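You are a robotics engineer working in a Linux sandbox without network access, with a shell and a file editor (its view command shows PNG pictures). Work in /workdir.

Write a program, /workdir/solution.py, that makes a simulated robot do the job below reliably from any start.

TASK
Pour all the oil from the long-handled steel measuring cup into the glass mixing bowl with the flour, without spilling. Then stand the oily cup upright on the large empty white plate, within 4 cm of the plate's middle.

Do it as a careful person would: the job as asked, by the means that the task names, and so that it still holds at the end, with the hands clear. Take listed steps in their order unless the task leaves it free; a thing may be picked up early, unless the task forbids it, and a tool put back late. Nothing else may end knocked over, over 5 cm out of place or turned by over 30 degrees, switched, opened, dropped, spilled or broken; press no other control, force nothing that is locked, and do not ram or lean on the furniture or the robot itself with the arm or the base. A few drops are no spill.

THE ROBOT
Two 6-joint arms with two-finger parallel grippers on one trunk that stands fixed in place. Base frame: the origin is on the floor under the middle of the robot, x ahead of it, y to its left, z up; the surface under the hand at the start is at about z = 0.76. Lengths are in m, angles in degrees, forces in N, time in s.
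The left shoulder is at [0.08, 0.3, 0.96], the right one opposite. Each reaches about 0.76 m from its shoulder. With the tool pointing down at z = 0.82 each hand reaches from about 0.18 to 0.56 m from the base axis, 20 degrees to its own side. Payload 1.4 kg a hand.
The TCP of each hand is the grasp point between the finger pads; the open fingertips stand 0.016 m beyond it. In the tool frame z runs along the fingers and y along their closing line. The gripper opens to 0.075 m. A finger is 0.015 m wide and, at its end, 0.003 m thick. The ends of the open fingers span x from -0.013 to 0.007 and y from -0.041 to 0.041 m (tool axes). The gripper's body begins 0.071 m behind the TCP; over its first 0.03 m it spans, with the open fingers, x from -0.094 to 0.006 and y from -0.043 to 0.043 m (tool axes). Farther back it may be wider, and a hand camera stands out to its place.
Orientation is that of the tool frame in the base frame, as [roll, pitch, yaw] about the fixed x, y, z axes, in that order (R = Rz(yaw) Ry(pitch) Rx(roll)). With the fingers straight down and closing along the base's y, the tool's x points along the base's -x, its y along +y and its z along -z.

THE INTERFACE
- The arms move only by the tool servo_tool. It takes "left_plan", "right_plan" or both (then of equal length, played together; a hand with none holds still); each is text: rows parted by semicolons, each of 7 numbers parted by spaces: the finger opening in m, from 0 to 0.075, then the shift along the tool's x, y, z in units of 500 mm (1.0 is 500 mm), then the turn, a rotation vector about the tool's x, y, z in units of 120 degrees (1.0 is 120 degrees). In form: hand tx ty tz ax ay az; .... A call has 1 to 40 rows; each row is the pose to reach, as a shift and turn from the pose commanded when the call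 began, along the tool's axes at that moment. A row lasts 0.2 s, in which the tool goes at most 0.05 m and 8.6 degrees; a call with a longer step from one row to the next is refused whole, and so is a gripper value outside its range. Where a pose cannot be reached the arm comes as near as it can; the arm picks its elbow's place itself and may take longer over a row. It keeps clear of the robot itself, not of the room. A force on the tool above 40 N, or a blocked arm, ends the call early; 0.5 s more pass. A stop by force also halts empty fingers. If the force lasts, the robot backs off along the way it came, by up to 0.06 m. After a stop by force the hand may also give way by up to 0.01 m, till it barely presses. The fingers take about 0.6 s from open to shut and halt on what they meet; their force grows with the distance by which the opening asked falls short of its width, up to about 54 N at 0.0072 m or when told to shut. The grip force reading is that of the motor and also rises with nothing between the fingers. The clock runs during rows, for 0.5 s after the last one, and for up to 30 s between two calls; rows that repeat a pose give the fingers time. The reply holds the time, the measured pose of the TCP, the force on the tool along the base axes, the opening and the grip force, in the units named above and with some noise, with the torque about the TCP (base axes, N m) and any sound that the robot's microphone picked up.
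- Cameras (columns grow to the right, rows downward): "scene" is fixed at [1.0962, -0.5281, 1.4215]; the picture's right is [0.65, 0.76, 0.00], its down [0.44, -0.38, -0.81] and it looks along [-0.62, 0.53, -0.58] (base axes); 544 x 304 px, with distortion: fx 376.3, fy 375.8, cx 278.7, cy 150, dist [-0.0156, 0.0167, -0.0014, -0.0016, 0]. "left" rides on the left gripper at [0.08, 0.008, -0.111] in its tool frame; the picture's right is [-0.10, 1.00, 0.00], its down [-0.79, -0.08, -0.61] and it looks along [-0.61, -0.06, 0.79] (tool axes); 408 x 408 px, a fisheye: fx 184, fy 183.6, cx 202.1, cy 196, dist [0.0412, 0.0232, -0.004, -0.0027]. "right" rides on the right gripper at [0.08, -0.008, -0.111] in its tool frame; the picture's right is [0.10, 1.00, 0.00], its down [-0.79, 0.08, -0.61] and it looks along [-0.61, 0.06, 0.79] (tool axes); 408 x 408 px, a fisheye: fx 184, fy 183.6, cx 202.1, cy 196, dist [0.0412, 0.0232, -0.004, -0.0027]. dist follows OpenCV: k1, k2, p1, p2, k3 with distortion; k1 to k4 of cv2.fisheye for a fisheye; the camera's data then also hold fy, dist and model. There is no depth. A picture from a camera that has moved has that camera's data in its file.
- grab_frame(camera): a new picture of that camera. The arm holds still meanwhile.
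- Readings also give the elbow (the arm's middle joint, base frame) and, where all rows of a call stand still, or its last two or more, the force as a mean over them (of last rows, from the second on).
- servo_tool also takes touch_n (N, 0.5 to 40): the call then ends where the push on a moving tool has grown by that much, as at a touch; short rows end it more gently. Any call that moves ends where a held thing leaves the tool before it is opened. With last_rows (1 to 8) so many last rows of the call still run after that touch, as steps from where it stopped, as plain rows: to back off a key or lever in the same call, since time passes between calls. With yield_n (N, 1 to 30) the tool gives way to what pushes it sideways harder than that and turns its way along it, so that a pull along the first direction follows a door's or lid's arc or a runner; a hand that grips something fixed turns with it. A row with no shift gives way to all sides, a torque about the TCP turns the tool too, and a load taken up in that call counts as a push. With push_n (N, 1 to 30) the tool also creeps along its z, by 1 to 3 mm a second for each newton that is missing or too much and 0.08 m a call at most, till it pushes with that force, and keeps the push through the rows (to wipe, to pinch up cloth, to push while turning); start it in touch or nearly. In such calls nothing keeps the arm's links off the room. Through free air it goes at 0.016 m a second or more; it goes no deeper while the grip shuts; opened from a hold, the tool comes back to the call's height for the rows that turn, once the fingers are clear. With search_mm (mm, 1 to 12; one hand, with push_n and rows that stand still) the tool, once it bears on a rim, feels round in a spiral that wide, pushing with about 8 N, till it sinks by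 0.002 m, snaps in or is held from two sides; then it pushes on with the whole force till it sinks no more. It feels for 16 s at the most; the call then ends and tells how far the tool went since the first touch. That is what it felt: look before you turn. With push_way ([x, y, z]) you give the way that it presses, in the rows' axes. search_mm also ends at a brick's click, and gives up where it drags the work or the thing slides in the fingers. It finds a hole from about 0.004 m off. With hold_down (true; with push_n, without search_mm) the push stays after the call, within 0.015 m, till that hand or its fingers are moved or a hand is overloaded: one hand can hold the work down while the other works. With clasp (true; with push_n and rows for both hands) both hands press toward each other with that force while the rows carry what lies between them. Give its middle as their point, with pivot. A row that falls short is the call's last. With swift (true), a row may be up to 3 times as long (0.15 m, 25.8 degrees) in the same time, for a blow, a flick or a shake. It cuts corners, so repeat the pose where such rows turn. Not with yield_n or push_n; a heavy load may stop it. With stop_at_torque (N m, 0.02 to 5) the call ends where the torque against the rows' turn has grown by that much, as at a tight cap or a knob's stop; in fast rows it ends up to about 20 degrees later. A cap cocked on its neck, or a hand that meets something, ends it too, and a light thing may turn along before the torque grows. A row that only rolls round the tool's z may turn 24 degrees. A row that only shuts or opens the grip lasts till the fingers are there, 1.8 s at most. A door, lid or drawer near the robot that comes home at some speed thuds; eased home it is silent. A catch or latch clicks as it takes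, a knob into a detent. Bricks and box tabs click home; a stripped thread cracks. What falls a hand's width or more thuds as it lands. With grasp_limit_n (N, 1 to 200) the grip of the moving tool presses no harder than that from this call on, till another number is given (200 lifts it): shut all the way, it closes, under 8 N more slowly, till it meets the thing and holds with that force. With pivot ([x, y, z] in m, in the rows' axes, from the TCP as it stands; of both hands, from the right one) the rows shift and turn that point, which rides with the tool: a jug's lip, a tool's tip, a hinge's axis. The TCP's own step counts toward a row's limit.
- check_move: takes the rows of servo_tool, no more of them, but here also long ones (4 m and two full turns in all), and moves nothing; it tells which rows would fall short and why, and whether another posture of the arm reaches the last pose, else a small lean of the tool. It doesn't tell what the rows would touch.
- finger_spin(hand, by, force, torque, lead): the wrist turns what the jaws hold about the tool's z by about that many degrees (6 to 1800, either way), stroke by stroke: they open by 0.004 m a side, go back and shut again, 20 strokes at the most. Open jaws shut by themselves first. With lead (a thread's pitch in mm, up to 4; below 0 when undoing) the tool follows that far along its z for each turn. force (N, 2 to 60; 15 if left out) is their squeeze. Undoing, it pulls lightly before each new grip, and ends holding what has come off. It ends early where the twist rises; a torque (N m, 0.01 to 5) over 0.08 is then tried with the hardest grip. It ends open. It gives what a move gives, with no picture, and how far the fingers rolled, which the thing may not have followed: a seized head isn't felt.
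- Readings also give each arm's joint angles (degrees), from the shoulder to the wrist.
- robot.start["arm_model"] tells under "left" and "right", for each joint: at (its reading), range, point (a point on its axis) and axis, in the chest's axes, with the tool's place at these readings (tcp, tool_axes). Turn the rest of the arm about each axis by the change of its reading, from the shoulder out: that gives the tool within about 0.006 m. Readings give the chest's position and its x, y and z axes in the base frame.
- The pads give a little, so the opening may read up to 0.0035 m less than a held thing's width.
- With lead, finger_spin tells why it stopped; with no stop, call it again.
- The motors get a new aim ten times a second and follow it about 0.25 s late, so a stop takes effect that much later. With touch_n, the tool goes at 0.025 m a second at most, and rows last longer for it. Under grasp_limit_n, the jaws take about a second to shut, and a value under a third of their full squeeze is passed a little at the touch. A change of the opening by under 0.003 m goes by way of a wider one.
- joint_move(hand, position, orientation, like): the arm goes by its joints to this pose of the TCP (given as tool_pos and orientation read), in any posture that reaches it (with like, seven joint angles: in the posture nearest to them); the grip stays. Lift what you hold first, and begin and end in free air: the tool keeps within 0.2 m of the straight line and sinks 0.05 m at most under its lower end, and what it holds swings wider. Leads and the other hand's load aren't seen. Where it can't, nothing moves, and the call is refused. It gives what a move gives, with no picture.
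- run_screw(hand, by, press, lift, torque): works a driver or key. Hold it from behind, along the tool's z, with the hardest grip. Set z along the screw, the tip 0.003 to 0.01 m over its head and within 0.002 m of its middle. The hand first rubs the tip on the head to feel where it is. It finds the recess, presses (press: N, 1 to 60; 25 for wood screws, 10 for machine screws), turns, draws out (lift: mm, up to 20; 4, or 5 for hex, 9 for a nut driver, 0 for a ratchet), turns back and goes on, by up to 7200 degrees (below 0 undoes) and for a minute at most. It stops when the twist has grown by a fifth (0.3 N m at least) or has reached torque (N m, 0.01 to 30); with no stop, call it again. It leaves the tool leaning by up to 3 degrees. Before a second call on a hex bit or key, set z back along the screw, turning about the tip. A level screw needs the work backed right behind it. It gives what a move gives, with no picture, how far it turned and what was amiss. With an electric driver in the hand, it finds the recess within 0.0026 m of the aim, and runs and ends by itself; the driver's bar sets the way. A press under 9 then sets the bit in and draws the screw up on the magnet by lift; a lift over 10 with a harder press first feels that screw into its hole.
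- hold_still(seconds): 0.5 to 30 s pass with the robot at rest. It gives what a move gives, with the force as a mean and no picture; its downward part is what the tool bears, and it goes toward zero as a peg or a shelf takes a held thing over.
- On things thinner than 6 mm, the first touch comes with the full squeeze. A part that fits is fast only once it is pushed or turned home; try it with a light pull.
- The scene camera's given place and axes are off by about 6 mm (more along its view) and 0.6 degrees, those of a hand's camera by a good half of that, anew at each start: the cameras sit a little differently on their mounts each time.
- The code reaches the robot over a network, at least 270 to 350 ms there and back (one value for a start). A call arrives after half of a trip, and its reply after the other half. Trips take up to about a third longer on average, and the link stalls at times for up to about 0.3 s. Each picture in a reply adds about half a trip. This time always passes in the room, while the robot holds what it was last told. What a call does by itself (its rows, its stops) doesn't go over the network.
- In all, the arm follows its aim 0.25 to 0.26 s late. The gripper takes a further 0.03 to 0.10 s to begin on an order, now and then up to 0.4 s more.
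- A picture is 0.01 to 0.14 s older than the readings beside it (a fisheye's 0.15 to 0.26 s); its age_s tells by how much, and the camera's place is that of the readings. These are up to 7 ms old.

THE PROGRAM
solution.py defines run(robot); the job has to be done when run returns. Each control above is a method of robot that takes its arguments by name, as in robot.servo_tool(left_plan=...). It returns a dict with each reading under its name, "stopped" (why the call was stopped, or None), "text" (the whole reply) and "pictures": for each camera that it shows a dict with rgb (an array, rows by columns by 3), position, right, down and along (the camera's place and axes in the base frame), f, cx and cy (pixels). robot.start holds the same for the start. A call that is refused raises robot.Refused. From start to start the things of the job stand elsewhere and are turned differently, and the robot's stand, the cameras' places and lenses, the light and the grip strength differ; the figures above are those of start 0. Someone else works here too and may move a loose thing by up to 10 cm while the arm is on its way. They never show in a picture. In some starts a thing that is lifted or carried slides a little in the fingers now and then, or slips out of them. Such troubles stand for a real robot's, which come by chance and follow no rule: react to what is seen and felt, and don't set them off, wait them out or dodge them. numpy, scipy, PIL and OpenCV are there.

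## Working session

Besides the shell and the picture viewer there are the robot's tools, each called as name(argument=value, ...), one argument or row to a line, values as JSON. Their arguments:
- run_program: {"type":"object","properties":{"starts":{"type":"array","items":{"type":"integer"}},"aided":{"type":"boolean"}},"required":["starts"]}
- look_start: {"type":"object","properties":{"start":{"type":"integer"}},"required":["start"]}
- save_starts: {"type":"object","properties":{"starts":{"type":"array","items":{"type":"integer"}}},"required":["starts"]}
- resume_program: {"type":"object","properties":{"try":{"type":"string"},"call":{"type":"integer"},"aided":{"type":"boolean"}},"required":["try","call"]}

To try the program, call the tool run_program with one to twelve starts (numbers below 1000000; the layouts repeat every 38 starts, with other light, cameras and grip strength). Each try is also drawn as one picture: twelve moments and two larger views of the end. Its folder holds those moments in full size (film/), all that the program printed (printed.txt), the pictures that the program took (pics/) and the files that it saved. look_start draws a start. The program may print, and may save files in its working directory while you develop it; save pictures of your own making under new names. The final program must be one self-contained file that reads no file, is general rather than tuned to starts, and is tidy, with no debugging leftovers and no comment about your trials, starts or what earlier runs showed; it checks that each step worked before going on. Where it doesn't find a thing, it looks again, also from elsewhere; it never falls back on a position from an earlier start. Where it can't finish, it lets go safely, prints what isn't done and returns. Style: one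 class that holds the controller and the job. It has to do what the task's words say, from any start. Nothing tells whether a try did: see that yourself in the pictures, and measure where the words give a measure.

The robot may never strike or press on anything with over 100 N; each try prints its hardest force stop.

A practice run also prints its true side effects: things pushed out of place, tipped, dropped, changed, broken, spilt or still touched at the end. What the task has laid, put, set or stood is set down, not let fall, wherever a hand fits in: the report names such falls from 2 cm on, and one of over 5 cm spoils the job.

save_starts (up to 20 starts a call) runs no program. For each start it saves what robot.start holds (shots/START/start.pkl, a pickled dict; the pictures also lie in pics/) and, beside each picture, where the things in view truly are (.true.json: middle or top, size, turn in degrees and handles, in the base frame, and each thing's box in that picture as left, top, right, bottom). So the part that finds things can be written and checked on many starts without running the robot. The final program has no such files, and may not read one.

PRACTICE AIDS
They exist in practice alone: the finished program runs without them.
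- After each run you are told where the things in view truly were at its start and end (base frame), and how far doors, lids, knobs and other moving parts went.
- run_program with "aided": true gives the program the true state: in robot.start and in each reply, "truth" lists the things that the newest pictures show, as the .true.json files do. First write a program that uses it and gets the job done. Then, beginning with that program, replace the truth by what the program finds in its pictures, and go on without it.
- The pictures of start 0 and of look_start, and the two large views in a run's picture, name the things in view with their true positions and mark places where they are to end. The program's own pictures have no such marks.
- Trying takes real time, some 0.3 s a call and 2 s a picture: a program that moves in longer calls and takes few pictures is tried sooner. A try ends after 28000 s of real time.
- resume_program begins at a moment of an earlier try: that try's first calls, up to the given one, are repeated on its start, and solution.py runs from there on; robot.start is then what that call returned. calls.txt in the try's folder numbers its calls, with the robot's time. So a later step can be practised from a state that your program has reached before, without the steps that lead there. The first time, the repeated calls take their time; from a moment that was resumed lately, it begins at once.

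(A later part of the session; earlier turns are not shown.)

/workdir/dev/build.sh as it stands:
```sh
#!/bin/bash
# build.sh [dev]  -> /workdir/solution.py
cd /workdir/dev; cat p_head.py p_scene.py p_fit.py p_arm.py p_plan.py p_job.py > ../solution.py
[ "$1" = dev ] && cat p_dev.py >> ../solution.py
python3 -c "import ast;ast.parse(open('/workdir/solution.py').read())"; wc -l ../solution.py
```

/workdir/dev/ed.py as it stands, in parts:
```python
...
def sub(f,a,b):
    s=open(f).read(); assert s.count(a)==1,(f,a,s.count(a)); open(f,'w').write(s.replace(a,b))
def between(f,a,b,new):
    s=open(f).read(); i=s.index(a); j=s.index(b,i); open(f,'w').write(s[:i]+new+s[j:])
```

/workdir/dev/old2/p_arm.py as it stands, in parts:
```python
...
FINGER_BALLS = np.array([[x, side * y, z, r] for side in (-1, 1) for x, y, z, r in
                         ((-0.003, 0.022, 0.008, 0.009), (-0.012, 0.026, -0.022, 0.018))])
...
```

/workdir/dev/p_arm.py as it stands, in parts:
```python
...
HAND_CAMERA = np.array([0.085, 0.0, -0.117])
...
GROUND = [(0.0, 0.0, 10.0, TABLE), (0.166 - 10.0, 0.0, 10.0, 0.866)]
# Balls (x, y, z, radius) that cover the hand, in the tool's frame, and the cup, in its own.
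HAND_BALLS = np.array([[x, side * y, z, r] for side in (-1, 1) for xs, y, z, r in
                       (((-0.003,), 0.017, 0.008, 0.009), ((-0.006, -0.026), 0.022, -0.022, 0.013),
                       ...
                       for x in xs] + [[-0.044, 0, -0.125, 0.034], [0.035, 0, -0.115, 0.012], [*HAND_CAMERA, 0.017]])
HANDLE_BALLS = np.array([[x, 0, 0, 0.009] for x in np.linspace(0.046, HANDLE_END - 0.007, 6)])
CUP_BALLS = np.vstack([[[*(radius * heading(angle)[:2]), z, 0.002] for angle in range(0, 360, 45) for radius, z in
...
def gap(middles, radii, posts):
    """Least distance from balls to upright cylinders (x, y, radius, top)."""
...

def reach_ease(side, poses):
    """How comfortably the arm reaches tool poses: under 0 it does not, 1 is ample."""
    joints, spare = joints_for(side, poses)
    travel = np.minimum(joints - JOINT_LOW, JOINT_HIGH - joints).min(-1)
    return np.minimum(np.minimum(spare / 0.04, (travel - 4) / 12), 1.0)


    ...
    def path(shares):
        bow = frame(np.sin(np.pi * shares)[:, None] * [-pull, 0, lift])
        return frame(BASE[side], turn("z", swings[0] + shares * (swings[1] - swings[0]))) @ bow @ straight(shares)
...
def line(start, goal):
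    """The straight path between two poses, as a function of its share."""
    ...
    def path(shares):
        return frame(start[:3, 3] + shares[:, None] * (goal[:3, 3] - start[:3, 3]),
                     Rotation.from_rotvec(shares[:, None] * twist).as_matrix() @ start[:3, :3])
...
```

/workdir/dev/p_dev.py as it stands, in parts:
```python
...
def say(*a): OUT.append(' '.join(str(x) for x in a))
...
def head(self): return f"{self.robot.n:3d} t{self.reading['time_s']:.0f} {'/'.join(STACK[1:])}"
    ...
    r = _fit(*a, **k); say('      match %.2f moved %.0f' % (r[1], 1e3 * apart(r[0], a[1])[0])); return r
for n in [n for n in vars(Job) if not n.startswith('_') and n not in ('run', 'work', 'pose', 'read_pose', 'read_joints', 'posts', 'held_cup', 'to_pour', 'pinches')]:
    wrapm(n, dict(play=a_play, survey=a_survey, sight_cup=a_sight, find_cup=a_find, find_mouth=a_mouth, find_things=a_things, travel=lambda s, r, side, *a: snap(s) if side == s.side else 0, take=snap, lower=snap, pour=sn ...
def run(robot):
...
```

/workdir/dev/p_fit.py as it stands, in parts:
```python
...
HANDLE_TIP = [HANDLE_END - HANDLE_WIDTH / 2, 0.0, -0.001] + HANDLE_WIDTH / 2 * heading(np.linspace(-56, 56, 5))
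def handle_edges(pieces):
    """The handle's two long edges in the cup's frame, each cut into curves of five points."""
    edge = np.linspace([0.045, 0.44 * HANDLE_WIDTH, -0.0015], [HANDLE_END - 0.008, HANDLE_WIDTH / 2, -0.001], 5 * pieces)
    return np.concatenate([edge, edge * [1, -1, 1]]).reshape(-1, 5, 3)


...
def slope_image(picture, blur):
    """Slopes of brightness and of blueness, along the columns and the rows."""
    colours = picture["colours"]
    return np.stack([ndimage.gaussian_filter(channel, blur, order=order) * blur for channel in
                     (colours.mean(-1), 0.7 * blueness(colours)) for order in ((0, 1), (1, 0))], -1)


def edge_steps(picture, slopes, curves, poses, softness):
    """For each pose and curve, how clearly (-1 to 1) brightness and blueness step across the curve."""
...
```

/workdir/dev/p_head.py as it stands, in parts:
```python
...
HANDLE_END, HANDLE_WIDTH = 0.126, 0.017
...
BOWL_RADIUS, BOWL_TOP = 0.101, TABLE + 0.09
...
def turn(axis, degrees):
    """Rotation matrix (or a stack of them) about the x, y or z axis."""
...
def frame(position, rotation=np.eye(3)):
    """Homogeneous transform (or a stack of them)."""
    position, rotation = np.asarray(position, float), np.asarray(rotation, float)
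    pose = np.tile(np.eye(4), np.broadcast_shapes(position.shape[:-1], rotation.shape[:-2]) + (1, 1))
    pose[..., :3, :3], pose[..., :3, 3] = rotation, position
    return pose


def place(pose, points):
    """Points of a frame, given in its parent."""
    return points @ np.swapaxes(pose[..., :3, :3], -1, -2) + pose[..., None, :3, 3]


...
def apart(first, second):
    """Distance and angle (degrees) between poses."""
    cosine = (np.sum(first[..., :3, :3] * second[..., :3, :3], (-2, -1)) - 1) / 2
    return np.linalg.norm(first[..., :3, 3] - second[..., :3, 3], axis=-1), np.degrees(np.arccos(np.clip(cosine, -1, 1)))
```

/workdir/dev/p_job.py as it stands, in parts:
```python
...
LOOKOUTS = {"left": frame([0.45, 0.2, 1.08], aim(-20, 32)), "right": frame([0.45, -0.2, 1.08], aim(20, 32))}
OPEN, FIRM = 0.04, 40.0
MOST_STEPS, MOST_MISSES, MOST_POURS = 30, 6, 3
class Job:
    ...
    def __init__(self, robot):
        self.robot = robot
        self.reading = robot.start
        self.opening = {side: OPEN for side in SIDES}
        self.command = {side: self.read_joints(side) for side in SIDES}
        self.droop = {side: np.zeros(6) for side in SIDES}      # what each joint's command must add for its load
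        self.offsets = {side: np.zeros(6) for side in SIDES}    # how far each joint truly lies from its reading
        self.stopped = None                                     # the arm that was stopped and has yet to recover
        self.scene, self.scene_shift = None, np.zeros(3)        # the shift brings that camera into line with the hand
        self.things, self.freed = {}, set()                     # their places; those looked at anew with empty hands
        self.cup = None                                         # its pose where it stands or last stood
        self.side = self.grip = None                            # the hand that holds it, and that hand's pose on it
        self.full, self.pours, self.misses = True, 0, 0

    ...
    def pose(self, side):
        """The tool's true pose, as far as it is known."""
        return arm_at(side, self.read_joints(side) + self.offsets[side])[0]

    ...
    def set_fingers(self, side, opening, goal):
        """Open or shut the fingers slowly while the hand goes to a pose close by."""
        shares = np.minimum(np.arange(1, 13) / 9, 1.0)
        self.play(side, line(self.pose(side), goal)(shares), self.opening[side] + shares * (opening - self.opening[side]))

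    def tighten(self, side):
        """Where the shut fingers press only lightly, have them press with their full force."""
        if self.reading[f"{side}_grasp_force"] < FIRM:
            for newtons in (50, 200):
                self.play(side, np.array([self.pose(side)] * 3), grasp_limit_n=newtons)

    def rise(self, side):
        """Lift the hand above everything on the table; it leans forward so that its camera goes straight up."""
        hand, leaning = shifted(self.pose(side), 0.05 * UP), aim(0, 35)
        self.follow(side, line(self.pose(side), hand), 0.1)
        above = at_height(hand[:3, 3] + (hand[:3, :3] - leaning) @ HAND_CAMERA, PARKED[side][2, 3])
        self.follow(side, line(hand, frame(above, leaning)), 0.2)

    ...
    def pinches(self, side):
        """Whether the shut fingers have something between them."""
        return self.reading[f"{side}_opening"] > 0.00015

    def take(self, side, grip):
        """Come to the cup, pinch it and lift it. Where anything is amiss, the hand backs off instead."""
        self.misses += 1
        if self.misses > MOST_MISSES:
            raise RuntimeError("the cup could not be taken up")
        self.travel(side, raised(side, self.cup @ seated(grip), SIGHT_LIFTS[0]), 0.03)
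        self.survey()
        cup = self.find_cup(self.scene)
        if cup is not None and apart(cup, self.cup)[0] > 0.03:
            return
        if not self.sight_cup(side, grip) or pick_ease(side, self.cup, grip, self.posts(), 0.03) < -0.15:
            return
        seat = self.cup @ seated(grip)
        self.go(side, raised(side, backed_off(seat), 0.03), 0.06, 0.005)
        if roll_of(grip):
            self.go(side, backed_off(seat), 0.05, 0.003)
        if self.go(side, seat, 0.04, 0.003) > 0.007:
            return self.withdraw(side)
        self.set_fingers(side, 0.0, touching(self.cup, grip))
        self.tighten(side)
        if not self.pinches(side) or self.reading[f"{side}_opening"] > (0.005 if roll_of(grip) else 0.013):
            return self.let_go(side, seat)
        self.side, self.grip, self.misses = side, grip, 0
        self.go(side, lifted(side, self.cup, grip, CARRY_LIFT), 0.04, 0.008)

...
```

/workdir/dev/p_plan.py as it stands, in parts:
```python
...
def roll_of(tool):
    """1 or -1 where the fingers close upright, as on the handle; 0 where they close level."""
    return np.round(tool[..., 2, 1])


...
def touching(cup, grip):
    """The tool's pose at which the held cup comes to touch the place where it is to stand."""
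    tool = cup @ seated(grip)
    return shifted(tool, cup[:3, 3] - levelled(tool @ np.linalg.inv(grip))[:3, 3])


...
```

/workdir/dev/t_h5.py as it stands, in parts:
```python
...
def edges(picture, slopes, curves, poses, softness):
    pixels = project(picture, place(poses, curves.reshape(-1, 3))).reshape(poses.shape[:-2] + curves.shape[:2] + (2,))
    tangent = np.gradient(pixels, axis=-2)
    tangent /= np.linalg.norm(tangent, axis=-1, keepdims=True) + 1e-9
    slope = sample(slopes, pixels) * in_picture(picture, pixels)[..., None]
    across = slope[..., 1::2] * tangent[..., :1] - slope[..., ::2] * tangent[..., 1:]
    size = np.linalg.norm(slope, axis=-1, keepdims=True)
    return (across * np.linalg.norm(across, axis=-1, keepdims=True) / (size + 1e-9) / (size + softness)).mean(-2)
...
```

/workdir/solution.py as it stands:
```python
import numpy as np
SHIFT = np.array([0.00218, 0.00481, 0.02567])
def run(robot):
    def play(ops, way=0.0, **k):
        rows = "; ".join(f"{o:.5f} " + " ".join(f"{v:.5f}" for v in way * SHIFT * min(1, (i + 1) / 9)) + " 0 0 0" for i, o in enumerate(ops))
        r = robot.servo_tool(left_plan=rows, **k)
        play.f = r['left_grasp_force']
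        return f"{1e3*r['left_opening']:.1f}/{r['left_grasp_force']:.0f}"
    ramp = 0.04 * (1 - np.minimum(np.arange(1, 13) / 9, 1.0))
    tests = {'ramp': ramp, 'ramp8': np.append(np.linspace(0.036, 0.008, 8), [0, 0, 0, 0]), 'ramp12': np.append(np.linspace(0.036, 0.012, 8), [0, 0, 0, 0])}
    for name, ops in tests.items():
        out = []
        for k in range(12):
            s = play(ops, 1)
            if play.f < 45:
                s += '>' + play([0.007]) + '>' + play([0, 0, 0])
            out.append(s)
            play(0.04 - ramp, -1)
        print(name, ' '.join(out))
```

```bash
cd /workdir/dev && cat ed.py && python3 - <<'EOF'
from ed import *
between(J, '    def tighten(self, side):', '    def rise(self, side):', '''    def squeeze(self, side):
        """Shut the fingers in one go, since fingers that are eased shut may halt at a light touch."""
        self.opening[side] = 0.0
        self.reading = self.robot.servo_tool(**{f"{side}_plan": "0 0 0 0 0 0 0; 0 0 0 0 0 0 0"})
        self.squeezed = self.reading[f"{side}_grasp_force"]

''')
sub(J, '''        """Whether the shut fingers have something between them."""
        return self.reading[f"{side}_opening"] > 0.00015
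''', '''        """Whether the shut fingers still hold something: without it they meet, and their force sinks."""
        return self.reading[f"{side}_opening"] > EMPTY or self.reading[f"{side}_grasp_force"] > 0.81 * self.squeezed

    def pinch(self, side, grip):
        """Close the fingers on the cup that stands between them. True if they hold it firmly and as planned."""
        widest = 0.005 if roll_of(grip) else 0.013
        for _ in range(2):
            self.set_fingers(side, widest, touching(self.cup, grip))
            self.squeeze(side)
            if self.squeezed > FIRM:
                return EMPTY < self.reading[f"{side}_opening"] < widest
        return False
''')
sub(J, '''        self.set_fingers(side, 0.0, touching(self.cup, grip))
        self.tighten(side)
        if not self.pinches(side) or self.reading[f"{side}_opening"] > (0.005 if roll_of(grip) else 0.013):
''', '''        if not self.pinch(side, grip):
''')
sub(J, 'OPEN, FIRM = 0.04, 40.0', 'OPEN, EMPTY, FIRM = 0.04, 0.0006, 35.0')
sub(J, '''        self.full, self.pours''', '''        self.squeezed = 0.0                                     # the force with which it took hold
        self.full, self.pours''')
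sub(D, "for n in [n for n in vars(Job)", """def a_squeeze(self, r, side): m = '%.1f/%.0f' % (1e3 * self.reading[side + '_opening'], self.squeezed); say(head(self), 'set_fingers squeeze', m); print(m, end='; ')
for n in [n for n in vars(Job)""")
sub(D, "dict(play=a_play,", "dict(play=a_play, squeeze=a_squeeze,")
EOF
grep -n "def between" -A6 ed.py; ./build.sh dev; sed -n '/def squeeze/,/def rise/p' p_job.py
```

```text
P='/workdir/dev/p_plan.py'; J='/workdir/dev/p_job.py'; D='/workdir/dev/p_dev.py'; A='/workdir/dev/p_arm.py'; S='/workdir/dev/p_scene.py'; F='/workdir/dev/p_fit.py'; H='/workdir/dev/p_head.py'
def sub(f,a,b):
    s=open(f).read(); assert s.count(a)==1,(f,a,s.count(a)); open(f,'w').write(s.replace(a,b))
def between(f,a,b,new):
    s=open(f).read(); i=s.index(a); j=s.index(b,i); open(f,'w').write(s[:i]+new+s[j:])
4:def between(f,a,b,new):
5-    s=open(f).read(); i=s.index(a); j=s.index(b,i); open(f,'w').write(s[:i]+new+s[j:])
1252 ../solution.py
    def squeeze(self, side):
        """Shut the fingers in one go, since fingers that are eased shut may halt at a light touch."""
        self.opening[side] = 0.0
        self.reading = self.robot.servo_tool(**{f"{side}_plan": "0 0 0 0 0 0 0; 0 0 0 0 0 0 0"})
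        self.squeezed = self.reading[f"{side}_grasp_force"]

    def rise(self, side):Traceback (most recent call last):
  File "<stdin>", line 30, in <module>
  File "/workdir/dev/ed.py", line 3, in sub
    s=open(f).read(); assert s.count(a)==1,(f,a,s.count(a)); open(f,'w').write(s.replace(a,b))
                             ^^^^^^^^^^^^^
AssertionError: ('/workdir/dev/p_job.py', '        self.full, self.pours', 2)
```

```bash
cd /workdir/dev && python3 - <<'EOF'
from ed import *
sub(J, '''        self.full, self.pours, self.misses = True''', '''        self.squeezed = 0.0                                     # the force with which it took hold
        self.full, self.pours, self.misses = True''')
sub(D, "for n in [n for n in vars(Job)", """def a_squeeze(self, r, side): m = '%.1f/%.0f' % (1e3 * self.reading[side + '_opening'], self.squeezed); say(head(self), 'set_fingers squeeze', m); print(m, end='; ')
for n in [n for n in vars(Job)""")
sub(D, "dict(play=a_play,", "dict(play=a_play, squeeze=a_squeeze,")
EOF
./build.sh dev
```

```text
1254 ../solution.py
```

run_program(
  starts=[70,76,71,151,56,34],
  aided=true,
)

```text
start 70: the program ran to its end; ended at 172 s after 76 calls; force stops 0; side effects: none; picture: runs/026_start70/film.png
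truly, at the start (base frame, m): measuring cup middle [0.679, 0.018, 0.786], turned 37.0 degrees; glass mixing bowl middle [0.596, -0.218, 0.805], turned 135.0 degrees; side plate middle [0.689, 0.327, 0.77], turned -175.0 degrees; oil bottle middle [0.431, -0.222, 0.868], turned 135.0 degrees; bottle cap middle [0.431, -0.222, 0.97], turned 135.0 degrees; striped place mat middle [0.556, -0.456, 0.761], turned 135.0 degrees; plate middle [0.476, -0.065, 0.776], turned 135.0 degrees; striped place mat middle [0.294, -0.17, 0.761], turned -137.0 degrees; egg middle [0.719, -0.16, 0.783], turned 139.0 degrees; food cover middle [0.599, -0.577, 0.84], turned 128.0 degrees; measuring spoon middle [0.778, -0.207, 0.771], turned -4.0 degrees; fried meat patty middle [0.681, -0.525, 0.773], turned -120.0 degrees; saucer middle [0.681, -0.524, 0.775], turned 135.0 degrees; striped place mat middle [0.826, -0.254, 0.761], turned 135.0 degrees; whisk middle [0.826, -0.252, 0.779], turned -146.0 degrees; striped place mat middle [0.338, -0.643, 0.761], turned 135.0 degrees
truly, at the end (base frame, m): measuring cup middle [0.688, 0.349, 0.792], turned 80.0 degrees; glass mixing bowl middle [0.596, -0.217, 0.805], turned 135.0 degrees; side plate middle [0.689, 0.327, 0.77], turned -175.0 degrees; bottle cap middle [0.431, -0.222, 0.97], turned 135.0 degrees; oil bottle middle [0.431, -0.222, 0.868], turned 135.0 degrees; striped place mat middle [0.338, -0.643, 0.761], turned 135.0 degrees; striped place mat middle [0.556, -0.457, 0.761], turned 135.0 degrees; food cover middle [0.599, -0.577, 0.84], turned 128.0 degrees; striped place mat middle [0.294, -0.17, 0.761], turned -137.0 degrees
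take left R115 az -27 tilt 90; 1.2/52; The cup stands on the plate; its oil is in the bowl.

start 76: the program ran to its end; ended at 242 s after 105 calls; force stops 0; side effects: none; picture: runs/026_start76/film.png
truly, at the start (base frame, m): measuring cup middle [0.753, 0.035, 0.786], turned 16.0 degrees; glass mixing bowl middle [0.631, -0.253, 0.805], turned 135.0 degrees; side plate middle [0.634, 0.204, 0.77], turned -142.0 degrees; striped place mat middle [0.33, -0.205, 0.761], turned -137.0 degrees; oil bottle middle [0.466, -0.257, 0.868], turned 135.0 degrees; bottle cap middle [0.466, -0.257, 0.97], turned 135.0 degrees; plate middle [0.512, -0.1, 0.776], turned 135.0 degrees; striped place mat middle [0.591, -0.492, 0.761], turned 135.0 degrees; striped place mat middle [0.374, -0.678, 0.761], turned 135.0 degrees
truly, at the end (base frame, m): measuring cup middle [0.622, 0.211, 0.792], turned 160.0 degrees; glass mixing bowl middle [0.631, -0.253, 0.805], turned 135.0 degrees; side plate middle [0.633, 0.204, 0.77], turned -141.0 degrees; bottle cap middle [0.466, -0.257, 0.97], turned 135.0 degrees; oil bottle middle [0.466, -0.257, 0.868], turned 135.0 degrees; striped place mat middle [0.33, -0.205, 0.761], turned -137.0 degrees; striped place mat middle [0.374, -0.678, 0.761], turned 135.0 degrees; striped place mat middle [0.591, -0.492, 0.761], turned 135.0 degrees; food cover middle [0.634, -0.613, 0.84], turned 128.0 degrees
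take left rim az -43 tilt 56; 6.7/54; take right R90 az -2 tilt 90; 1.7/54; The cup stands on the plate; its oil is in the bowl.

start 71: the program ran to its end; ended at 228 s after 105 calls; force stops 0; side effects: none; picture: runs/026_start71/film.png
truly, at the start (base frame, m): measuring cup middle [0.668, -0.058, 0.786], turned 33.0 degrees; glass mixing bowl middle [0.596, -0.289, 0.805], turned 135.0 degrees; side plate middle [0.586, 0.165, 0.77], turned -140.0 degrees; oil bottle middle [0.431, -0.293, 0.868], turned 135.0 degrees; bottle cap middle [0.431, -0.293, 0.97], turned 135.0 degrees; plate middle [0.476, -0.135, 0.776], turned 135.0 degrees; striped place mat middle [0.294, -0.24, 0.761], turned -137.0 degrees; egg middle [0.719, -0.23, 0.783], turned 139.0 degrees; striped place mat middle [0.556, -0.527, 0.761], turned 135.0 degrees; measuring spoon middle [0.778, -0.278, 0.771], turned -4.0 degrees; striped place mat middle [0.826, -0.325, 0.761], turned 135.0 degrees; fried meat patty middle [0.681, -0.596, 0.773], turned -120.0 degrees; saucer middle [0.681, -0.595, 0.775], turned 135.0 degrees; food cover middle [0.599, -0.648, 0.84], turned 128.0 degrees; whisk middle [0.826, -0.323, 0.779], turned -146.0 degrees
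truly, at the end (base frame, m): measuring cup middle [0.58, 0.185, 0.792], turned 126.0 degrees; glass mixing bowl middle [0.596, -0.288, 0.805], turned 135.0 degrees; side plate middle [0.586, 0.165, 0.77], turned -141.0 degrees; bottle cap middle [0.431, -0.293, 0.97], turned 135.0 degrees; oil bottle middle [0.431, -0.293, 0.868], turned 135.0 degrees; striped place mat middle [0.294, -0.24, 0.761], turned -137.0 degrees; striped place mat middle [0.556, -0.527, 0.761], turned 135.0 degrees; striped place mat middle [0.338, -0.713, 0.761], turned 135.0 degrees; food cover middle [0.599, -0.648, 0.84], turned 128.0 degrees
take left rim az -64 tilt 56; 7.8/55; take left R20 az -58 tilt 90; 2.1/55; The cup stands on the plate; its oil is in the bowl.

start 151: the program ran to its end; ended at 231 s after 101 calls; force stops 0; side effects: none; picture: runs/026_start151/film.png
truly, at the start (base frame, m): measuring cup middle [0.655, -0.045, 0.786], turned -145.0 degrees; glass mixing bowl middle [0.596, -0.289, 0.805], turned 135.0 degrees; side plate middle [0.647, 0.224, 0.77], turned -118.0 degrees; oil bottle middle [0.431, -0.293, 0.868], turned 135.0 degrees; bottle cap middle [0.431, -0.293, 0.97], turned 135.0 degrees; plate middle [0.476, -0.135, 0.776], turned 135.0 degrees; striped place mat middle [0.294, -0.24, 0.761], turned -137.0 degrees; egg middle [0.719, -0.23, 0.783], turned 139.0 degrees; striped place mat middle [0.556, -0.527, 0.761], turned 135.0 degrees; measuring spoon middle [0.778, -0.278, 0.771], turned -4.0 degrees; striped place mat middle [0.826, -0.325, 0.761], turned 135.0 degrees; fried meat patty middle [0.681, -0.596, 0.773], turned -120.0 degrees; saucer middle [0.681, -0.595, 0.775], turned 135.0 degrees;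 food cover middle [0.599, -0.648, 0.84], turned 128.0 degrees; whisk middle [0.826, -0.323, 0.779], turned -146.0 degrees
truly, at the end (base frame, m): measuring cup middle [0.632, 0.212, 0.792], turned -140.0 degrees; glass mixing bowl middle [0.596, -0.288, 0.805], turned 135.0 degrees; side plate middle [0.647, 0.224, 0.77], turned -119.0 degrees; bottle cap middle [0.431, -0.293, 0.97], turned 135.0 degrees; oil bottle middle [0.431, -0.293, 0.868], turned 135.0 degrees; striped place mat middle [0.294, -0.24, 0.761], turned -137.0 degrees; striped place mat middle [0.556, -0.527, 0.761], turned 135.0 degrees; striped place mat middle [0.338, -0.713, 0.761], turned 135.0 degrees; food cover middle [0.599, -0.648, 0.84], turned 128.0 degrees; plate middle [0.476, -0.135, 0.776], turned 135.0 degrees
take left rim az 2 tilt 58; 6.0/52; take left L20 az -50 tilt 90; 1.8/51; The cup stands on the plate; its oil is in the bowl.

start 56: the program ran to its end; ended at 237 s after 105 calls; force stops 0; side effects: none; picture: runs/026_start56/film.png
truly, at the start (base frame, m): measuring cup middle [0.767, 0.139, 0.786], turned 44.0 degrees; glass mixing bowl middle [0.631, -0.183, 0.805], turned 135.0 degrees; side plate middle [0.614, 0.27, 0.77], turned -35.0 degrees; oil bottle middle [0.466, -0.187, 0.868], turned 135.0 degrees; bottle cap middle [0.466, -0.187, 0.97], turned 135.0 degrees; striped place mat middle [0.33, -0.134, 0.761], turned -137.0 degrees; striped place mat middle [0.591, -0.421, 0.761], turned 135.0 degrees; plate middle [0.512, -0.029, 0.776], turned 135.0 degrees; striped place mat middle [0.374, -0.607, 0.761], turned 135.0 degrees; food cover middle [0.634, -0.542, 0.84], turned 128.0 degrees; saucer middle [0.717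, -0.489, 0.775], turned 135.0 degrees; egg middle [0.754, -0.124, 0.783], turned 139.0 degrees; measuring spoon middle [0.814, -0.172, 0.771], turned -4.0 degrees
truly, at the end (base frame, m): measuring cup middle [0.608, 0.298, 0.792], turned 111.0 degrees; glass mixing bowl middle [0.631, -0.182, 0.805], turned 135.0 degrees; side plate middle [0.614, 0.27, 0.77], turned -35.0 degrees; bottle cap middle [0.466, -0.187, 0.97], turned 135.0 degrees; oil bottle middle [0.466, -0.187, 0.868], turned 135.0 degrees; striped place mat middle [0.374, -0.607, 0.761], turned 135.0 degrees; striped place mat middle [0.591, -0.421, 0.761], turned 135.0 degrees; food cover middle [0.634, -0.542, 0.84], turned 128.0 degrees; striped place mat middle [0.33, -0.134, 0.761], turned -137.0 degrees
take left rim az -27 tilt 58; 6.1/52; take left R40 az -37 tilt 90; 2.0/52; The cup stands on the plate; its oil is in the bowl.

start 34: the program ran to its end; ended at 258 s after 108 calls; force stops 0; side effects: none; picture: runs/026_start34/film.png
truly, at the start (base frame, m): measuring cup middle [0.666, -0.016, 0.786], turned -33.0 degrees; glass mixing bowl middle [0.631, -0.253, 0.805], turned 135.0 degrees; side plate middle [0.753, 0.226, 0.77], turned -130.0 degrees; striped place mat middle [0.33, -0.205, 0.761], turned -137.0 degrees; oil bottle middle [0.466, -0.257, 0.868], turned 135.0 degrees; bottle cap middle [0.466, -0.257, 0.97], turned 135.0 degrees; plate middle [0.512, -0.1, 0.776], turned 135.0 degrees; striped place mat middle [0.591, -0.492, 0.761], turned 135.0 degrees; striped place mat middle [0.374, -0.678, 0.761], turned 135.0 degrees
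truly, at the end (base frame, m): measuring cup middle [0.738, 0.245, 0.792], turned 148.0 degrees; glass mixing bowl middle [0.631, -0.253, 0.805], turned 135.0 degrees; side plate middle [0.753, 0.226, 0.77], turned -131.0 degrees; bottle cap middle [0.466, -0.257, 0.97], turned 135.0 degrees; oil bottle middle [0.466, -0.257, 0.868], turned 135.0 degrees; striped place mat middle [0.33, -0.205, 0.761], turned -137.0 degrees; striped place mat middle [0.374, -0.678, 0.761], turned 135.0 degrees; striped place mat middle [0.591, -0.492, 0.761], turned 135.0 degrees; food cover middle [0.634, -0.613, 0.84], turned 128.0 degrees
take left rim az -78 tilt 50; 5.5/60; take left R20 az -75 tilt 90; 2.2/60; The cup stands on the plate; its oil is in the bowl.
```

```bash
cd /workdir; python3 dev/summ.py 026; cat dev/summ.py; ls runs/026_start34 runs/026_start34/film
```

```text
026_start151 mid 19 axis 24 tilt 0 maxtilt@plate [15] stops 0 badsight 0 lookouts 0 pours 1 match 0.72 misfit 0.48
026_start34 mid 24 axis 22 tilt 0 maxtilt@plate [14] stops 0 badsight 0 lookouts 0 pours 1 match 0.69 misfit 0.44
026_start56 mid 29 axis 16 tilt 0 maxtilt@plate [13] stops 0 badsight 0 lookouts 0 pours 1 match 0.74 misfit 0.65
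026_start70 mid 22 axis 23 tilt 0 maxtilt@plate [14] stops 0 badsight 0 lookouts 0 pours 1 match 0.67 misfit 0.46
026_start71 mid 21 axis 25 tilt 0 maxtilt@plate [14] stops 0 badsight 0 lookouts 0 pours 1 match 0.68 misfit 0.62
026_start76 mid 13 axis 31 tilt 0 maxtilt@plate [14] stops 0 badsight 0 lookouts 0 pours 1 match 0.69 misfit 0.41
# summ.py RUNPREFIX : one line per try: final distances, max in-hand tilt, stops, failed sightings
from logs import *
import sys,re
for f in sorted(glob.glob(f'/workdir/runs/{sys.argv[1]}*/log.pkl')):
    run=f.split('/')[-2]; l=L(run); tr=open(f.replace('log.pkl','trace.txt')).read(); T={}
    for e in l:
        for t in e['out'].get('truth',[]): T[t['name']]=t
    o=run
    if T:
        c=T['measuring cup']; P=np.array(T['side plate']['centre'][:2]); m=np.array(c['centre'][:2])
        o+=' mid %.0f axis %.0f tilt %d'%(1e3*np.linalg.norm(m-P),1e3*np.linalg.norm(m-.0435*heading(c['yaw'])[:2]-P),c['tilt'])
        o+=' maxtilt@plate %s'%[tcup(e)['tilt'] for e in frames(l) if 'set_on_plate' in e['stack'] and tcup(e)][-1:]
    o+=' stops %d badsight %d lookouts %d pours %d'%(tr.count('STOP'),tr.count('sight False'),len(re.findall('search things fish',tr)),l[-1]['state']['pours'])
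    o+=' match %.2f'%min([float(x) for x in re.findall(r'match (0\.\d+)',tr)]+[9])+' misfit %.2f'%max([float(x) for x in re.findall(r'misfit (\d\.\d+)',tr)]+[0])
    print(o)
runs/026_start34:
calls.txt
film
film.png
log.pkl
pics
printed.txt
solution.py
trace.txt

runs/026_start34/film:
00_0s.png
01_35s.png
02_55s.png
03_74s.png
04_92s.png
05_106s.png
06_140s.png
07_160s.png
08_176s.png
09_208s.png
10_235s.png
11_258s.png
```

```bash
cd /workdir && cat dev/p_scene.py dev/p_fit.py
```

```text
# ---------------------------------------------------------------- pictures

CELL = 0.0025
GRID = np.stack(np.meshgrid(np.arange(0.15, 1.05, CELL), np.arange(-0.7, 0.7, CELL), indexing="ij"), -1)


def project(picture, points):
    """Pixels (column, row) of points in the base frame; those out of sight lie far outside the picture."""
    axes = np.array([picture["right"], picture["down"], picture["along"]], float)
    x, y, z = np.moveaxis((points - np.asarray(picture["position"], float)) @ axes.T, -1, 0)
    dist = picture["dist"]
    angle = np.arctan2(np.hypot(x, y), z)
    if picture["model"] == "fisheye":
        scale = angle * np.polyval([*dist[::-1], 1.0], angle ** 2) / np.maximum(np.hypot(x, y), 1e-9)
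        u, v, seen = x * scale, y * scale, angle < 1.08
    else:
        x, y = x / np.maximum(z, 1e-3), y / np.maximum(z, 1e-3)
        r2 = x * x + y * y
        scale = np.polyval([dist[4], dist[1], dist[0], 1.0], r2)
        u = x * scale + 2 * dist[2] * x * y + dist[3] * (r2 + 2 * x * x)
        v = y * scale + 2 * dist[3] * x * y + dist[2] * (r2 + 2 * y * y)
        seen = angle < 1.0
    pixels = np.stack([u * picture["f"] + picture["cx"], v * picture["fy"] + picture["cy"]], -1)
    return np.where(seen[..., None], pixels, -1000.0)


def in_picture(picture, pixels):
    return np.all((pixels >= 0) & (pixels <= np.array(picture["rgb"].shape[1::-1]) - 1), -1)


def sample(image, pixels):
    """Interpolated values of an image at pixels (column, row)."""
    flat = pixels.reshape(-1, 2).astype(np.float32)
    padded = np.concatenate([flat, np.zeros((-len(flat) % 1024, 2), np.float32)]).reshape(-1, 1024, 2)
    values = cv2.remap(image, padded, None, cv2.INTER_LINEAR, borderMode=cv2.BORDER_REPLICATE)
    return values.reshape(-1, *image.shape[2:])[:len(flat)].reshape(pixels.shape[:-1] + image.shape[2:])


def at_height(xy, z):
    xy = np.asarray(xy, float)[..., :2]
    return np.concatenate([xy, np.full(xy.shape[:-1] + (1,), z)], -1)


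def balanced(picture):
    """The picture's colours relative to the tablecloth, which is the commonest bright surface."""
    rgb = picture["rgb"].astype(np.float32)
    pixels = project(picture, at_height(GRID[::4, ::4], TABLE))
    colours = sample(rgb, pixels[in_picture(picture, pixels)])
    light = colours.mean(1)
    low, high = np.percentile(light, [70, 92])
    return rgb / np.maximum(np.median(colours[(light >= low) & (light <= high)], 0), 1.0)


def masked(picture, balls):
    """The picture with the pixels that these balls (x, y, z, radius) cover marked as hidden."""
    hidden = picture["hidden"].copy()
    distances = np.linalg.norm(balls[:, :3] - picture["position"], axis=1)
    for pixel, radius, distance in zip(project(picture, balls[:, :3]), balls[:, 3], distances):
        if distance > 0.1:
            cv2.circle(hidden, tuple(int(value) for value in pixel), int(picture["f"] * radius / distance), 1, -1)
    return dict(picture, hidden=hidden)


def top_down(picture, z):
    """The picture's colours laid onto the level plane at height z, and where it has a good view of that plane."""
    points = at_height(GRID, z)
    pixels = project(picture, points)
    sharp = np.linalg.norm(points - picture["position"], axis=-1) < (0.68 if picture["model"] == "fisheye" else 2.0)
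    seen = sharp & in_picture(picture, pixels) & (sample(picture["hidden"], pixels) == 0)
    return sample(picture["colours"], pixels), seen


def blueness(colours):
    return (colours[..., 2] - colours[..., :2].mean(-1)) / (colours.mean(-1) + 0.05)


def greenness(colours):
    return (colours[..., 1] - colours[..., ::2].mean(-1)) / (colours.mean(-1) + 0.05)


def disc_mean(image, outer, inner=0.0):
    """Mean of a top-down image over the disc or annulus round each cell."""
    n = int(outer / CELL) + 1
    radius = np.hypot(*np.mgrid[-n:n + 1, -n:n + 1]) * CELL
    kernel = ((radius <= outer) & (radius >= inner)).astype(np.float32)
    return signal.fftconvolve(image.astype(np.float32), kernel / kernel.sum(), "same")


def seen_mean(image, seen, outer, inner=0.0):
    """The same mean, over the cells in sight only."""
    return disc_mean(image * seen, outer, inner) / np.maximum(disc_mean(seen, outer, inner), 0.2)


def ring_response(image, seen, radius, softness):
    """For each cell, the share (-1 to 1) of a circle round it across which the image falls outward."""
    slopes = [ndimage.gaussian_filter(image, 1.0, order=order) for order in ((1, 0), (0, 1))]
    weight = ndimage.binary_erosion(seen, iterations=3) / (np.hypot(*slopes) + softness)
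    n = int(radius / CELL) + 3
    offsets = np.mgrid[-n:n + 1, -n:n + 1] * CELL
    distance = np.hypot(*offsets) + 1e-9
    band = np.exp(-0.5 * ((distance - radius) / (0.7 * CELL)) ** 2)
    return sum(signal.fftconvolve(slope * weight, offset / distance * band / band.sum(), "same")
               for slope, offset in zip(slopes, offsets))


def peak(score, least, near=None, within=0.15):
    """Place (x, y) of the highest score, anywhere or near a given place; None if it is under the least."""
    if near is not None:
        score = np.where(np.linalg.norm(GRID - near, axis=-1) < within, score, 0.0)
    cell = np.unravel_index(np.argmax(score), score.shape)
    if score[cell] < least:
        return None
    weights = (np.linalg.norm(GRID - GRID[cell], axis=-1) < 0.015) * np.maximum(score - 0.85 * score[cell], 0)
    return np.tensordot(weights, GRID, 2) / weights.sum()


def plate_score(picture):
    """A large disc, whiter than the cloth and with no food on it."""
    colours, seen = top_down(picture, PLATE_TOP)
    white = colours[..., 2] + 3 * blueness(colours)
    china = disc_mean((white > 1.0) & (colours[..., 2] > 0.7) & seen, PLATE_RADIUS - 0.008)
    food = disc_mean((blueness(colours) < -0.4) & (colours[..., 0] > 0.6) & seen, 0.06)
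    return ring_response(white, seen, PLATE_RADIUS, 0.015) * np.clip(2 * china, 0, 1) - food


def dish_score(picture):
    """A smaller white disc with orange food on it."""
    colours, seen = top_down(picture, DISH_TOP)
    white = colours[..., 2] + 3 * blueness(colours)
    food = disc_mean((blueness(colours) < -0.4) & (colours[..., 0] > 0.6) & seen, 0.05)
    return ring_response(white, seen, DISH_RADIUS, 0.03) * np.clip(5 * food, 0, 1)


def flour_score(picture):
    """A pale round heap that ends on all sides at about the flour's radius."""
    colours, seen = top_down(picture, FLOUR_LEVEL)
    smooth = ndimage.gaussian_filter(colours, (1.3, 1.3, 0))
    pale = np.clip((smooth[..., 2] - 0.45) / 0.3, 0, 1) * np.clip((blueness(smooth) + 0.05) / 0.06, 0, 1)
    heap = seen_mean(pale, seen, FLOUR_RADIUS - 0.004)
    around = seen_mean(pale, seen, FLOUR_RADIUS + 0.028, FLOUR_RADIUS + 0.004)
    outline = np.max([ring_response(smooth[..., 2], seen, FLOUR_RADIUS + more, 0.03) for more in (-0.005, 0, 0.005)], 0)
    outline /= np.maximum(disc_mean(seen, FLOUR_RADIUS + 0.008, FLOUR_RADIUS), 0.6)
    return (heap * (1 + outline) - around) / 1.5 * (disc_mean(seen, FLOUR_RADIUS) > 0.45)


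def mouth_score(picture, rim):
    """The cup's mouth: a dark disc of grey steel and brown oil."""
    colours, seen = top_down(picture, rim)
    light = colours.mean(-1)
    smooth = ndimage.gaussian_filter(colours, (1, 1, 0))
    inside = (colours.max(-1) < 0.68) & (np.abs(greenness(smooth)) < 0.14) & seen
    return ring_response(-light, seen, CUP_RADIUS - 0.001, 0.03) * disc_mean(inside, CUP_RADIUS - 0.006)


def oil_share(picture, middle):
    """The share of the cup's mouth that looks brown rather than grey."""
    points = middle + np.linspace(0.006, CUP_RADIUS - 0.008, 8)[:, None, None] * heading(np.arange(0, 360, 10))
    colours = sample(picture["colours"], project(picture, points))
    steel = np.percentile(blueness(colours), 75)
    return np.mean((blueness(colours) < steel - 0.1) & (colours.mean(-1) < 0.4))


def cap_score(picture):
    """The bottle's pink cap."""
    colours, seen = top_down(picture, BOTTLE_TOP - 0.012)
    pink = (greenness(colours) < -0.5) & (colours[..., 2] > colours[..., 1]) & (colours[..., 0] > 0.25) & seen
    return disc_mean(pink, 0.042)


def clutter(picture):
    """For each cell, the share of a cup-sized patch round it that is seen not to be bare cloth."""
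    colours, seen = top_down(picture, TABLE)
    smooth = ndimage.gaussian_filter(colours, (1, 1, 0))
    cloth = (np.abs(greenness(smooth)) < 0.06) & (np.abs(blueness(smooth)) < 0.15) & (smooth.mean(-1) > 0.4)
    return disc_mean(seen & ~cloth, CUP_RADIUS + 0.01)


# ---------------------------------------------------------------- the cup's pose from its outline

YAWS = np.arange(-180.0, 180.0, 1.5)
HANDLE_TIP = [HANDLE_END - HANDLE_WIDTH / 2, 0.0, -0.001] + HANDLE_WIDTH / 2 * heading(np.linspace(-56, 56, 5))


def handle_edges(pieces):
    """The handle's two long edges in the cup's frame, each cut into curves of five points."""
    edge = np.linspace([0.045, 0.44 * HANDLE_WIDTH, -0.0015], [HANDLE_END - 0.008, HANDLE_WIDTH / 2, -0.001], 5 * pieces)
    return np.concatenate([edge, edge * [1, -1, 1]]).reshape(-1, 5, 3)


def cup_outline(eye):
    """The cup's edges as seen from a point in its frame: short curves (first the 8 of its mouth) and their weights."""
    toward, half = bearing(eye), np.degrees(np.arccos(min(CUP_RADIUS / np.hypot(*eye[:2]), 0.9)))
    share = np.linspace(0.1, 0.9, 5)
    depth = 0.85 * share[:, None]
    radius = CUP_RADIUS + depth * (CUP_FOOT_RADIUS - CUP_RADIUS)
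    mouth = [CUP_RADIUS * heading(toward + 45 * (k + share - 0.5)) for k in range(8)]
    walls = [radius * heading(toward + side * half) - depth * CUP_HEIGHT * UP for side in (-1, 1)]
    foot = [0.031 * heading(toward + side * (10 + 55 * share)) - (CUP_HEIGHT - 0.002) * UP for side in (-1, 1)]
    weights = np.array([1.0] * 8 + [0.8, 0.8, 0.6, 0.6] + [0.8, 1.2, 0.8, 1.2, 1.5])
    return np.array([*mouth, *walls, *foot, *handle_edges(2), HANDLE_TIP]), weights / weights.sum()


def slope_image(picture, blur):
    """Slopes of brightness and of blueness, along the columns and the rows."""
    colours = picture["colours"]
    return np.stack([ndimage.gaussian_filter(channel, blur, order=order) * blur for channel in
                     (colours.mean(-1), 0.7 * blueness(colours)) for order in ((0, 1), (1, 0))], -1)


def edge_steps(picture, slopes, curves, poses, softness):
    """For each pose and curve, how clearly (-1 to 1) brightness and blueness step across the curve."""
    pixels = project(picture, place(poses, curves.reshape(-1, 3))).reshape(poses.shape[:-2] + curves.shape[:2] + (2,))
    tangent = np.gradient(pixels, axis=-2)
    tangent /= np.linalg.norm(tangent, axis=-1, keepdims=True) + 1e-9
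    slope = sample(slopes, pixels) * in_picture(picture, pixels)[..., None]
    across = slope[..., 1::2] * tangent[..., :1] - slope[..., ::2] * tangent[..., 1:]
    size = np.linalg.norm(slope, axis=-1, keepdims=True)
    return (across * np.linalg.norm(across, axis=-1, keepdims=True) / (size + 1e-9) / (size + softness)).mean(-2)


def outline_match(picture, slopes, outline, poses, softness):
    """For each pose, how well (0 to 1) edges of the picture run along the outline; the mouth is best dark inside."""
    curves, weights = outline
    steps = edge_steps(picture, slopes, curves, poses, softness)
    match = np.linalg.norm(steps, axis=-1)
    match[..., :8] = np.maximum(steps[..., :8, 0], 0.5 * match[..., :8])
    return match @ weights


def handle_score(picture, cup):
    """For each of the yaws, how clearly a lone strip of steel with two edges and a tip runs out from the cup."""
    slack = frame(list(itertools.product((-0.003, 0, 0.003), np.linspace(-0.003, 0.003, 5), [0])))
    poses = (cup @ frame(np.zeros(3), turn("z", YAWS - bearing(cup[:3, 0]))))[:, None] @ slack
    around = [np.linspace([first, side * out, 0], [last, side * out, 0], 5) for side in (-1, 1)
              for first, last, out in ((0.135, 0.155, HANDLE_WIDTH / 2), (0.06, 0.115, 1.1 * HANDLE_WIDTH))]
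    steps = edge_steps(picture, slope_image(picture, 0.8), np.array([*handle_edges(3), HANDLE_TIP, *around]), poses, 0.012)
    edges = np.linalg.norm(steps, axis=-1)
    single = edges @ [0.08, 0.035, 0.035, 0.08, 0.035, 0.035, 0.15, -0.075, -0.1, -0.075, -0.1]
    paired = 0.2 * np.minimum(edges[..., :3], edges[..., 3:6]) - 0.15 * np.sum(steps[..., :3, :] * steps[..., 3:6, :], -1)
    surface = np.array(list(itertools.product(np.linspace(0.048, 0.118, 12), (-0.003, 0, 0.003), [0])))
    colours = sample(picture["colours"], project(picture, place(poses, surface)))
    steel = np.clip(0.5 + blueness(colours) / 0.06, 0, 1)
    dyed = np.clip((np.abs(greenness(colours)) - 0.04) / 0.08, 0, 1)
    return (single + paired.mean(-1) + (0.15 * steel - 0.2 * dyed).mean(-1) - 8 * np.abs(slack[:, 1, 3])).max(-1)


def favouring(cup, bonus):
    """A bonus for those of the yaws that lie near this cup's."""
    return bonus * (np.abs(wrap(YAWS - bearing(cup[:3, 0]))) < 25)


def climb(score, start, spread, rounds, count=200):
    """The numbers near a start that score highest, by drawing samples round the best ones again and again."""
    random, mean, scatter = np.random.default_rng(0), np.array(start, float), np.diag(np.square(spread))
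    for _ in range(rounds):
        trials = random.multivariate_normal(mean, scatter, count)
        best = trials[np.argsort(-score(trials))[:count // 8]]
        scatter = 0.3 * scatter + 0.7 * (best - mean).T @ (best - mean) / len(best)
        mean = best.mean(0)
    return mean


def fit_cup(picture, guess, off, askew):
    """(cup pose, match) near a guess that is about so far off (m) and so far askew (degrees)."""
    sight = np.array(picture["position"]) - guess[:3, 3]
    axes = turn("z", bearing(sight)) @ turn("y", -np.degrees(np.arctan2(sight[2], np.hypot(*sight[:2]))))
    outline, usual = cup_outline(sight @ guess[:3, :3]), np.repeat([off, askew], 3)

    def poses(numbers):
        rotation = Rotation.from_rotvec(numbers[..., 3:], degrees=True).as_matrix()
        return frame(guess[:3, 3] + numbers[..., :3] @ axes.T, rotation @ guess[:3, :3])

    def scorer(blur, softness):
        slopes = slope_image(picture, blur)
        return lambda numbers: (outline_match(picture, slopes, outline, poses(numbers), softness)
                                - 0.005 * np.sum((numbers / usual) ** 2, -1))

    coarse, fine = scorer(1.6, 0.015), scorer(0.8, 0.025)
    steps = np.arange(-3 * off, 3.01 * off, 0.003)
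    grid = np.array(list(itertools.product(off * np.arange(-2, 3), steps, steps, [0], [0], [-askew, 0, askew])))
    values, found = coarse(grid), []
    for _ in range(4):
        start = grid[np.argmax(values)]
        values[np.linalg.norm(grid[:, 1:3] - start[1:3], axis=1) < 0.007] = -np.inf
        rough = climb(coarse, start, np.minimum(usual, [0.012, 0.002, 0.002, 2.5, 2.5, 4.0]), 6)
        found.append(climb(fine, rough, [0.004, 0.001, 0.001, 1.2, 1.2, 1.5], 8))
    best = poses(found[np.argmax(fine(np.array(found)))])
    in_view = in_picture(picture, project(picture, place(best, outline[0]))).mean(-1) @ outline[1]
    return best, outline_match(picture, slope_image(picture, 1.0), outline, best, 0.012) / max(in_view, 0.75)
```

```bash
cd /workdir && dev/build.sh && awk 'length>120{print FILENAME": "FNR": "length": "$0}' dev/p_head.py dev/p_scene.py dev/p_fit.py dev/p_arm.py dev/p_plan.py dev/p_job.py; python3 -m pyflakes solution.py 2>&1 | head; python3 - <<'EOF'
import ast,re,collections
s=open('/workdir/solution.py').read(); t=ast.parse(s)
names=[]
for n in t.body:
    if isinstance(n,ast.FunctionDef): names.append(n.name)
    if isinstance(n,ast.ClassDef): names+=[m.name for m in n.body if isinstance(m,ast.FunctionDef)]
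    if isinstance(n,ast.Assign): names+=[x.id for x in ast.walk(n.targets[0]) if isinstance(x,ast.Name)]
for n in names:
    c=len(re.findall(r'\b'+n+r'\b',s))
    if c<2: print('unused',n)
print([ (i+1) for i,l in enumerate(s.split('\n')) if l.rstrip()!=l]); print(re.findall(r'\n{4,}.{0,40}',s)); print([m for m in re.findall(r'.{0,20}\n{1,4}# -----.{70}',s)])
EOF
```

```text
1186 ../solution.py
dev/p_head.py: 62: 121:     return np.linalg.norm(first[..., :3, 3] - second[..., :3, 3], axis=-1), np.degrees(np.arccos(np.clip(cosine, -1, 1)))
dev/p_fit.py: 9: 121:     edge = np.linspace([0.045, 0.44 * HANDLE_WIDTH, -0.0015], [HANDLE_END - 0.008, HANDLE_WIDTH / 2, -0.001], 5 * pieces)
dev/p_fit.py: 59: 123:     steps = edge_steps(picture, slope_image(picture, 0.8), np.array([*handle_edges(3), HANDLE_TIP, *around]), poses, 0.012)
dev/p_fit.py: 62: 122:     paired = 0.2 * np.minimum(edges[..., :3], edges[..., 3:6]) - 0.15 * np.sum(steps[..., :3, :] * steps[..., 3:6, :], -1)
dev/p_arm.py: 21: 122:                         ((-0.016, -0.044, -0.072), 0.031, -0.058, 0.016), ((-0.01, -0.044, -0.078), 0.026, -0.086, 0.018))
dev/p_arm.py: 123: 121:     rooms = [np.min([gap(*part, group) for part in parts], 0) - 0.006 for group in [GROUND] + [[post] for post in posts]]
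dev/p_job.py: 108: 122:         self.play(side, line(self.pose(side), goal)(shares), self.opening[side] + shares * (opening - self.opening[side]))
dev/p_job.py: 152: 121:         """The places of the things that a picture shows. With the cup in hand they are sought near their last places."""
python3.13: No module named pyflakes
unused __init__
[]
[]
[", CUP_RADIUS + 0.01)\n\n\n# ---------------------------------------------------------------- the cup's ", 'poses[..., :3, 3])))\n\n\n# ---------------------------------------------------------------- ways to ho']
```

```bash
cd /workdir/dev && python3 - <<'EOF'
from ed import *
sub(H, '''    cosine = (np.sum(first[..., :3, :3] * second[..., :3, :3], (-2, -1)) - 1) / 2
    return np.linalg.norm(first[..., :3, 3] - second[..., :3, 3], axis=-1), np.degrees(np.arccos(np.clip(cosine, -1, 1)))
''', '''    distance = np.linalg.norm(first[..., :3, 3] - second[..., :3, 3], axis=-1)
    cosine = (np.einsum("...ij,...ij", first[..., :3, :3], second[..., :3, :3]) - 1) / 2
    return distance, np.degrees(np.arccos(np.clip(cosine, -1, 1)))
''')
sub(F, '''    edge = np.linspace([0.045, 0.44 * HANDLE_WIDTH, -0.0015], [HANDLE_END - 0.008, HANDLE_WIDTH / 2, -0.001], 5 * pieces)
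''', '''    root, end = [0.045, 0.44 * HANDLE_WIDTH, -0.0015], [HANDLE_END - 0.008, HANDLE_WIDTH / 2, -0.001]
    edge = np.linspace(root, end, 5 * pieces)
''')
sub(F, '''    steps = edge_steps(picture, slope_image(picture, 0.8), np.array([*handle_edges(3), HANDLE_TIP, *around]), poses, 0.012)
''', '''    curves = np.array([*handle_edges(3), HANDLE_TIP, *around])
    steps = edge_steps(picture, slope_image(picture, 0.8), curves, poses, 0.012)
''')
sub(F, '''    paired = 0.2 * np.minimum(edges[..., :3], edges[..., 3:6]) - 0.15 * np.sum(steps[..., :3, :] * steps[..., 3:6, :], -1)
''', '''    opposed = -np.sum(steps[..., :3, :] * steps[..., 3:6, :], -1)
    paired = 0.2 * np.minimum(edges[..., :3], edges[..., 3:6]) + 0.15 * opposed
''')
between(A, 'HAND_BALLS = np.array(', 'HANDLE_BALLS =', '''FINGER_BALLS = np.array([[x, y, z, radius] for row, y, z, radius in (
    ((-0.003,), 0.017, 0.008, 0.009),
    ((-0.006, -0.026), 0.022, -0.022, 0.013),
    ((-0.016, -0.044, -0.072), 0.031, -0.058, 0.016),
    ((-0.01, -0.044, -0.078), 0.026, -0.086, 0.018)) for x in row])
HAND_BALLS = np.vstack([FINGER_BALLS * [1, -1, 1, 1], FINGER_BALLS,
                        [-0.044, 0, -0.125, 0.034], [0.035, 0, -0.115, 0.012], [*HAND_CAMERA, 0.017]])
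''')
between(A, '    rooms = [np.min([gap(*part, group)', '\n\ndef reach_ease', '''    rooms = [np.min([gap(*part, GROUND) for part in parts], 0) - 0.006]
    for post in posts:
        room = np.min([gap(*part, [post]) for part in parts], 0) - 0.006
        rooms.append(room / 3 if post[3] > BOWL_TOP else room)
    return np.array(rooms)
''')
sub(J, '''        self.play(side, line(self.pose(side), goal)(shares), self.opening[side] + shares * (opening - self.opening[side]))
''', '''        openings = self.opening[side] + shares * (opening - self.opening[side])
        self.play(side, line(self.pose(side), goal)(shares), openings)
''')
sub(J, '"""The places of the things that a picture shows. With the cup in hand they are sought near their last places."""', '"""The places of the things that a picture shows. With the cup in hand, each is sought near its last place."""')
EOF
./build.sh; awk 'length>120{print FNR": "length}' ../solution.py; grep -n -B3 -A2 "^# -----" ../solution.py | head -60; python3 -c "
import sys; sys.path.insert(0,'/workdir'); import solution as s, numpy as np
print(s.HAND_BALLS.shape); a=s.frame([0,0,0],s.turn('z',np.arange(3)*10.)); print(s.apart(a[:,None],a))"
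```

```text
1197 ../solution.py
63-    return distance, np.degrees(np.arccos(np.clip(cosine, -1, 1)))
64-
65-
66:# ---------------------------------------------------------------- pictures
67-
68-CELL = 0.0025
--
240-    return disc_mean(seen & ~cloth, CUP_RADIUS + 0.01)
241-
242-
243:# ---------------------------------------------------------------- the cup's pose from its outline
244-
245-YAWS = np.arange(-180.0, 180.0, 1.5)
--
357-    return best, outline_match(picture, slope_image(picture, 1.0), outline, best, 0.012) / max(in_view, 0.75)
358-
359-
360:# ---------------------------------------------------------------- the arms
361-
362-SIDES = ("left", "right")
--
545-    return shifted(poses, lift * UP + 2.5 * lift ** 2 * heading(bearing(BASE[side] - poses[..., :3, 3])))
546-
547-
548:# ---------------------------------------------------------------- ways to hold, pour and set down
549-
550-# A grip is the tool's pose in the frame of the cup that it holds.
--
691-    return best
692-
693-
694:# ---------------------------------------------------------------- the job
695-
696-# For each thing: how it is found, the least score that counts, and the room it takes (radius, top).
(21, 4)
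(array([[0., 0., 0.],
       [0., 0., 0.],
       [0., 0., 0.]]), array([[0.00000000e+00, 1.00000000e+01, 2.00000000e+01],
       [1.00000000e+01, 1.20741827e-06, 1.00000000e+01],
       [2.00000000e+01, 1.00000000e+01, 0.00000000e+00]]))
```

```bash
cd /workdir && cp solution.py dev/clean_v1.py
```

```text
(no output)
```

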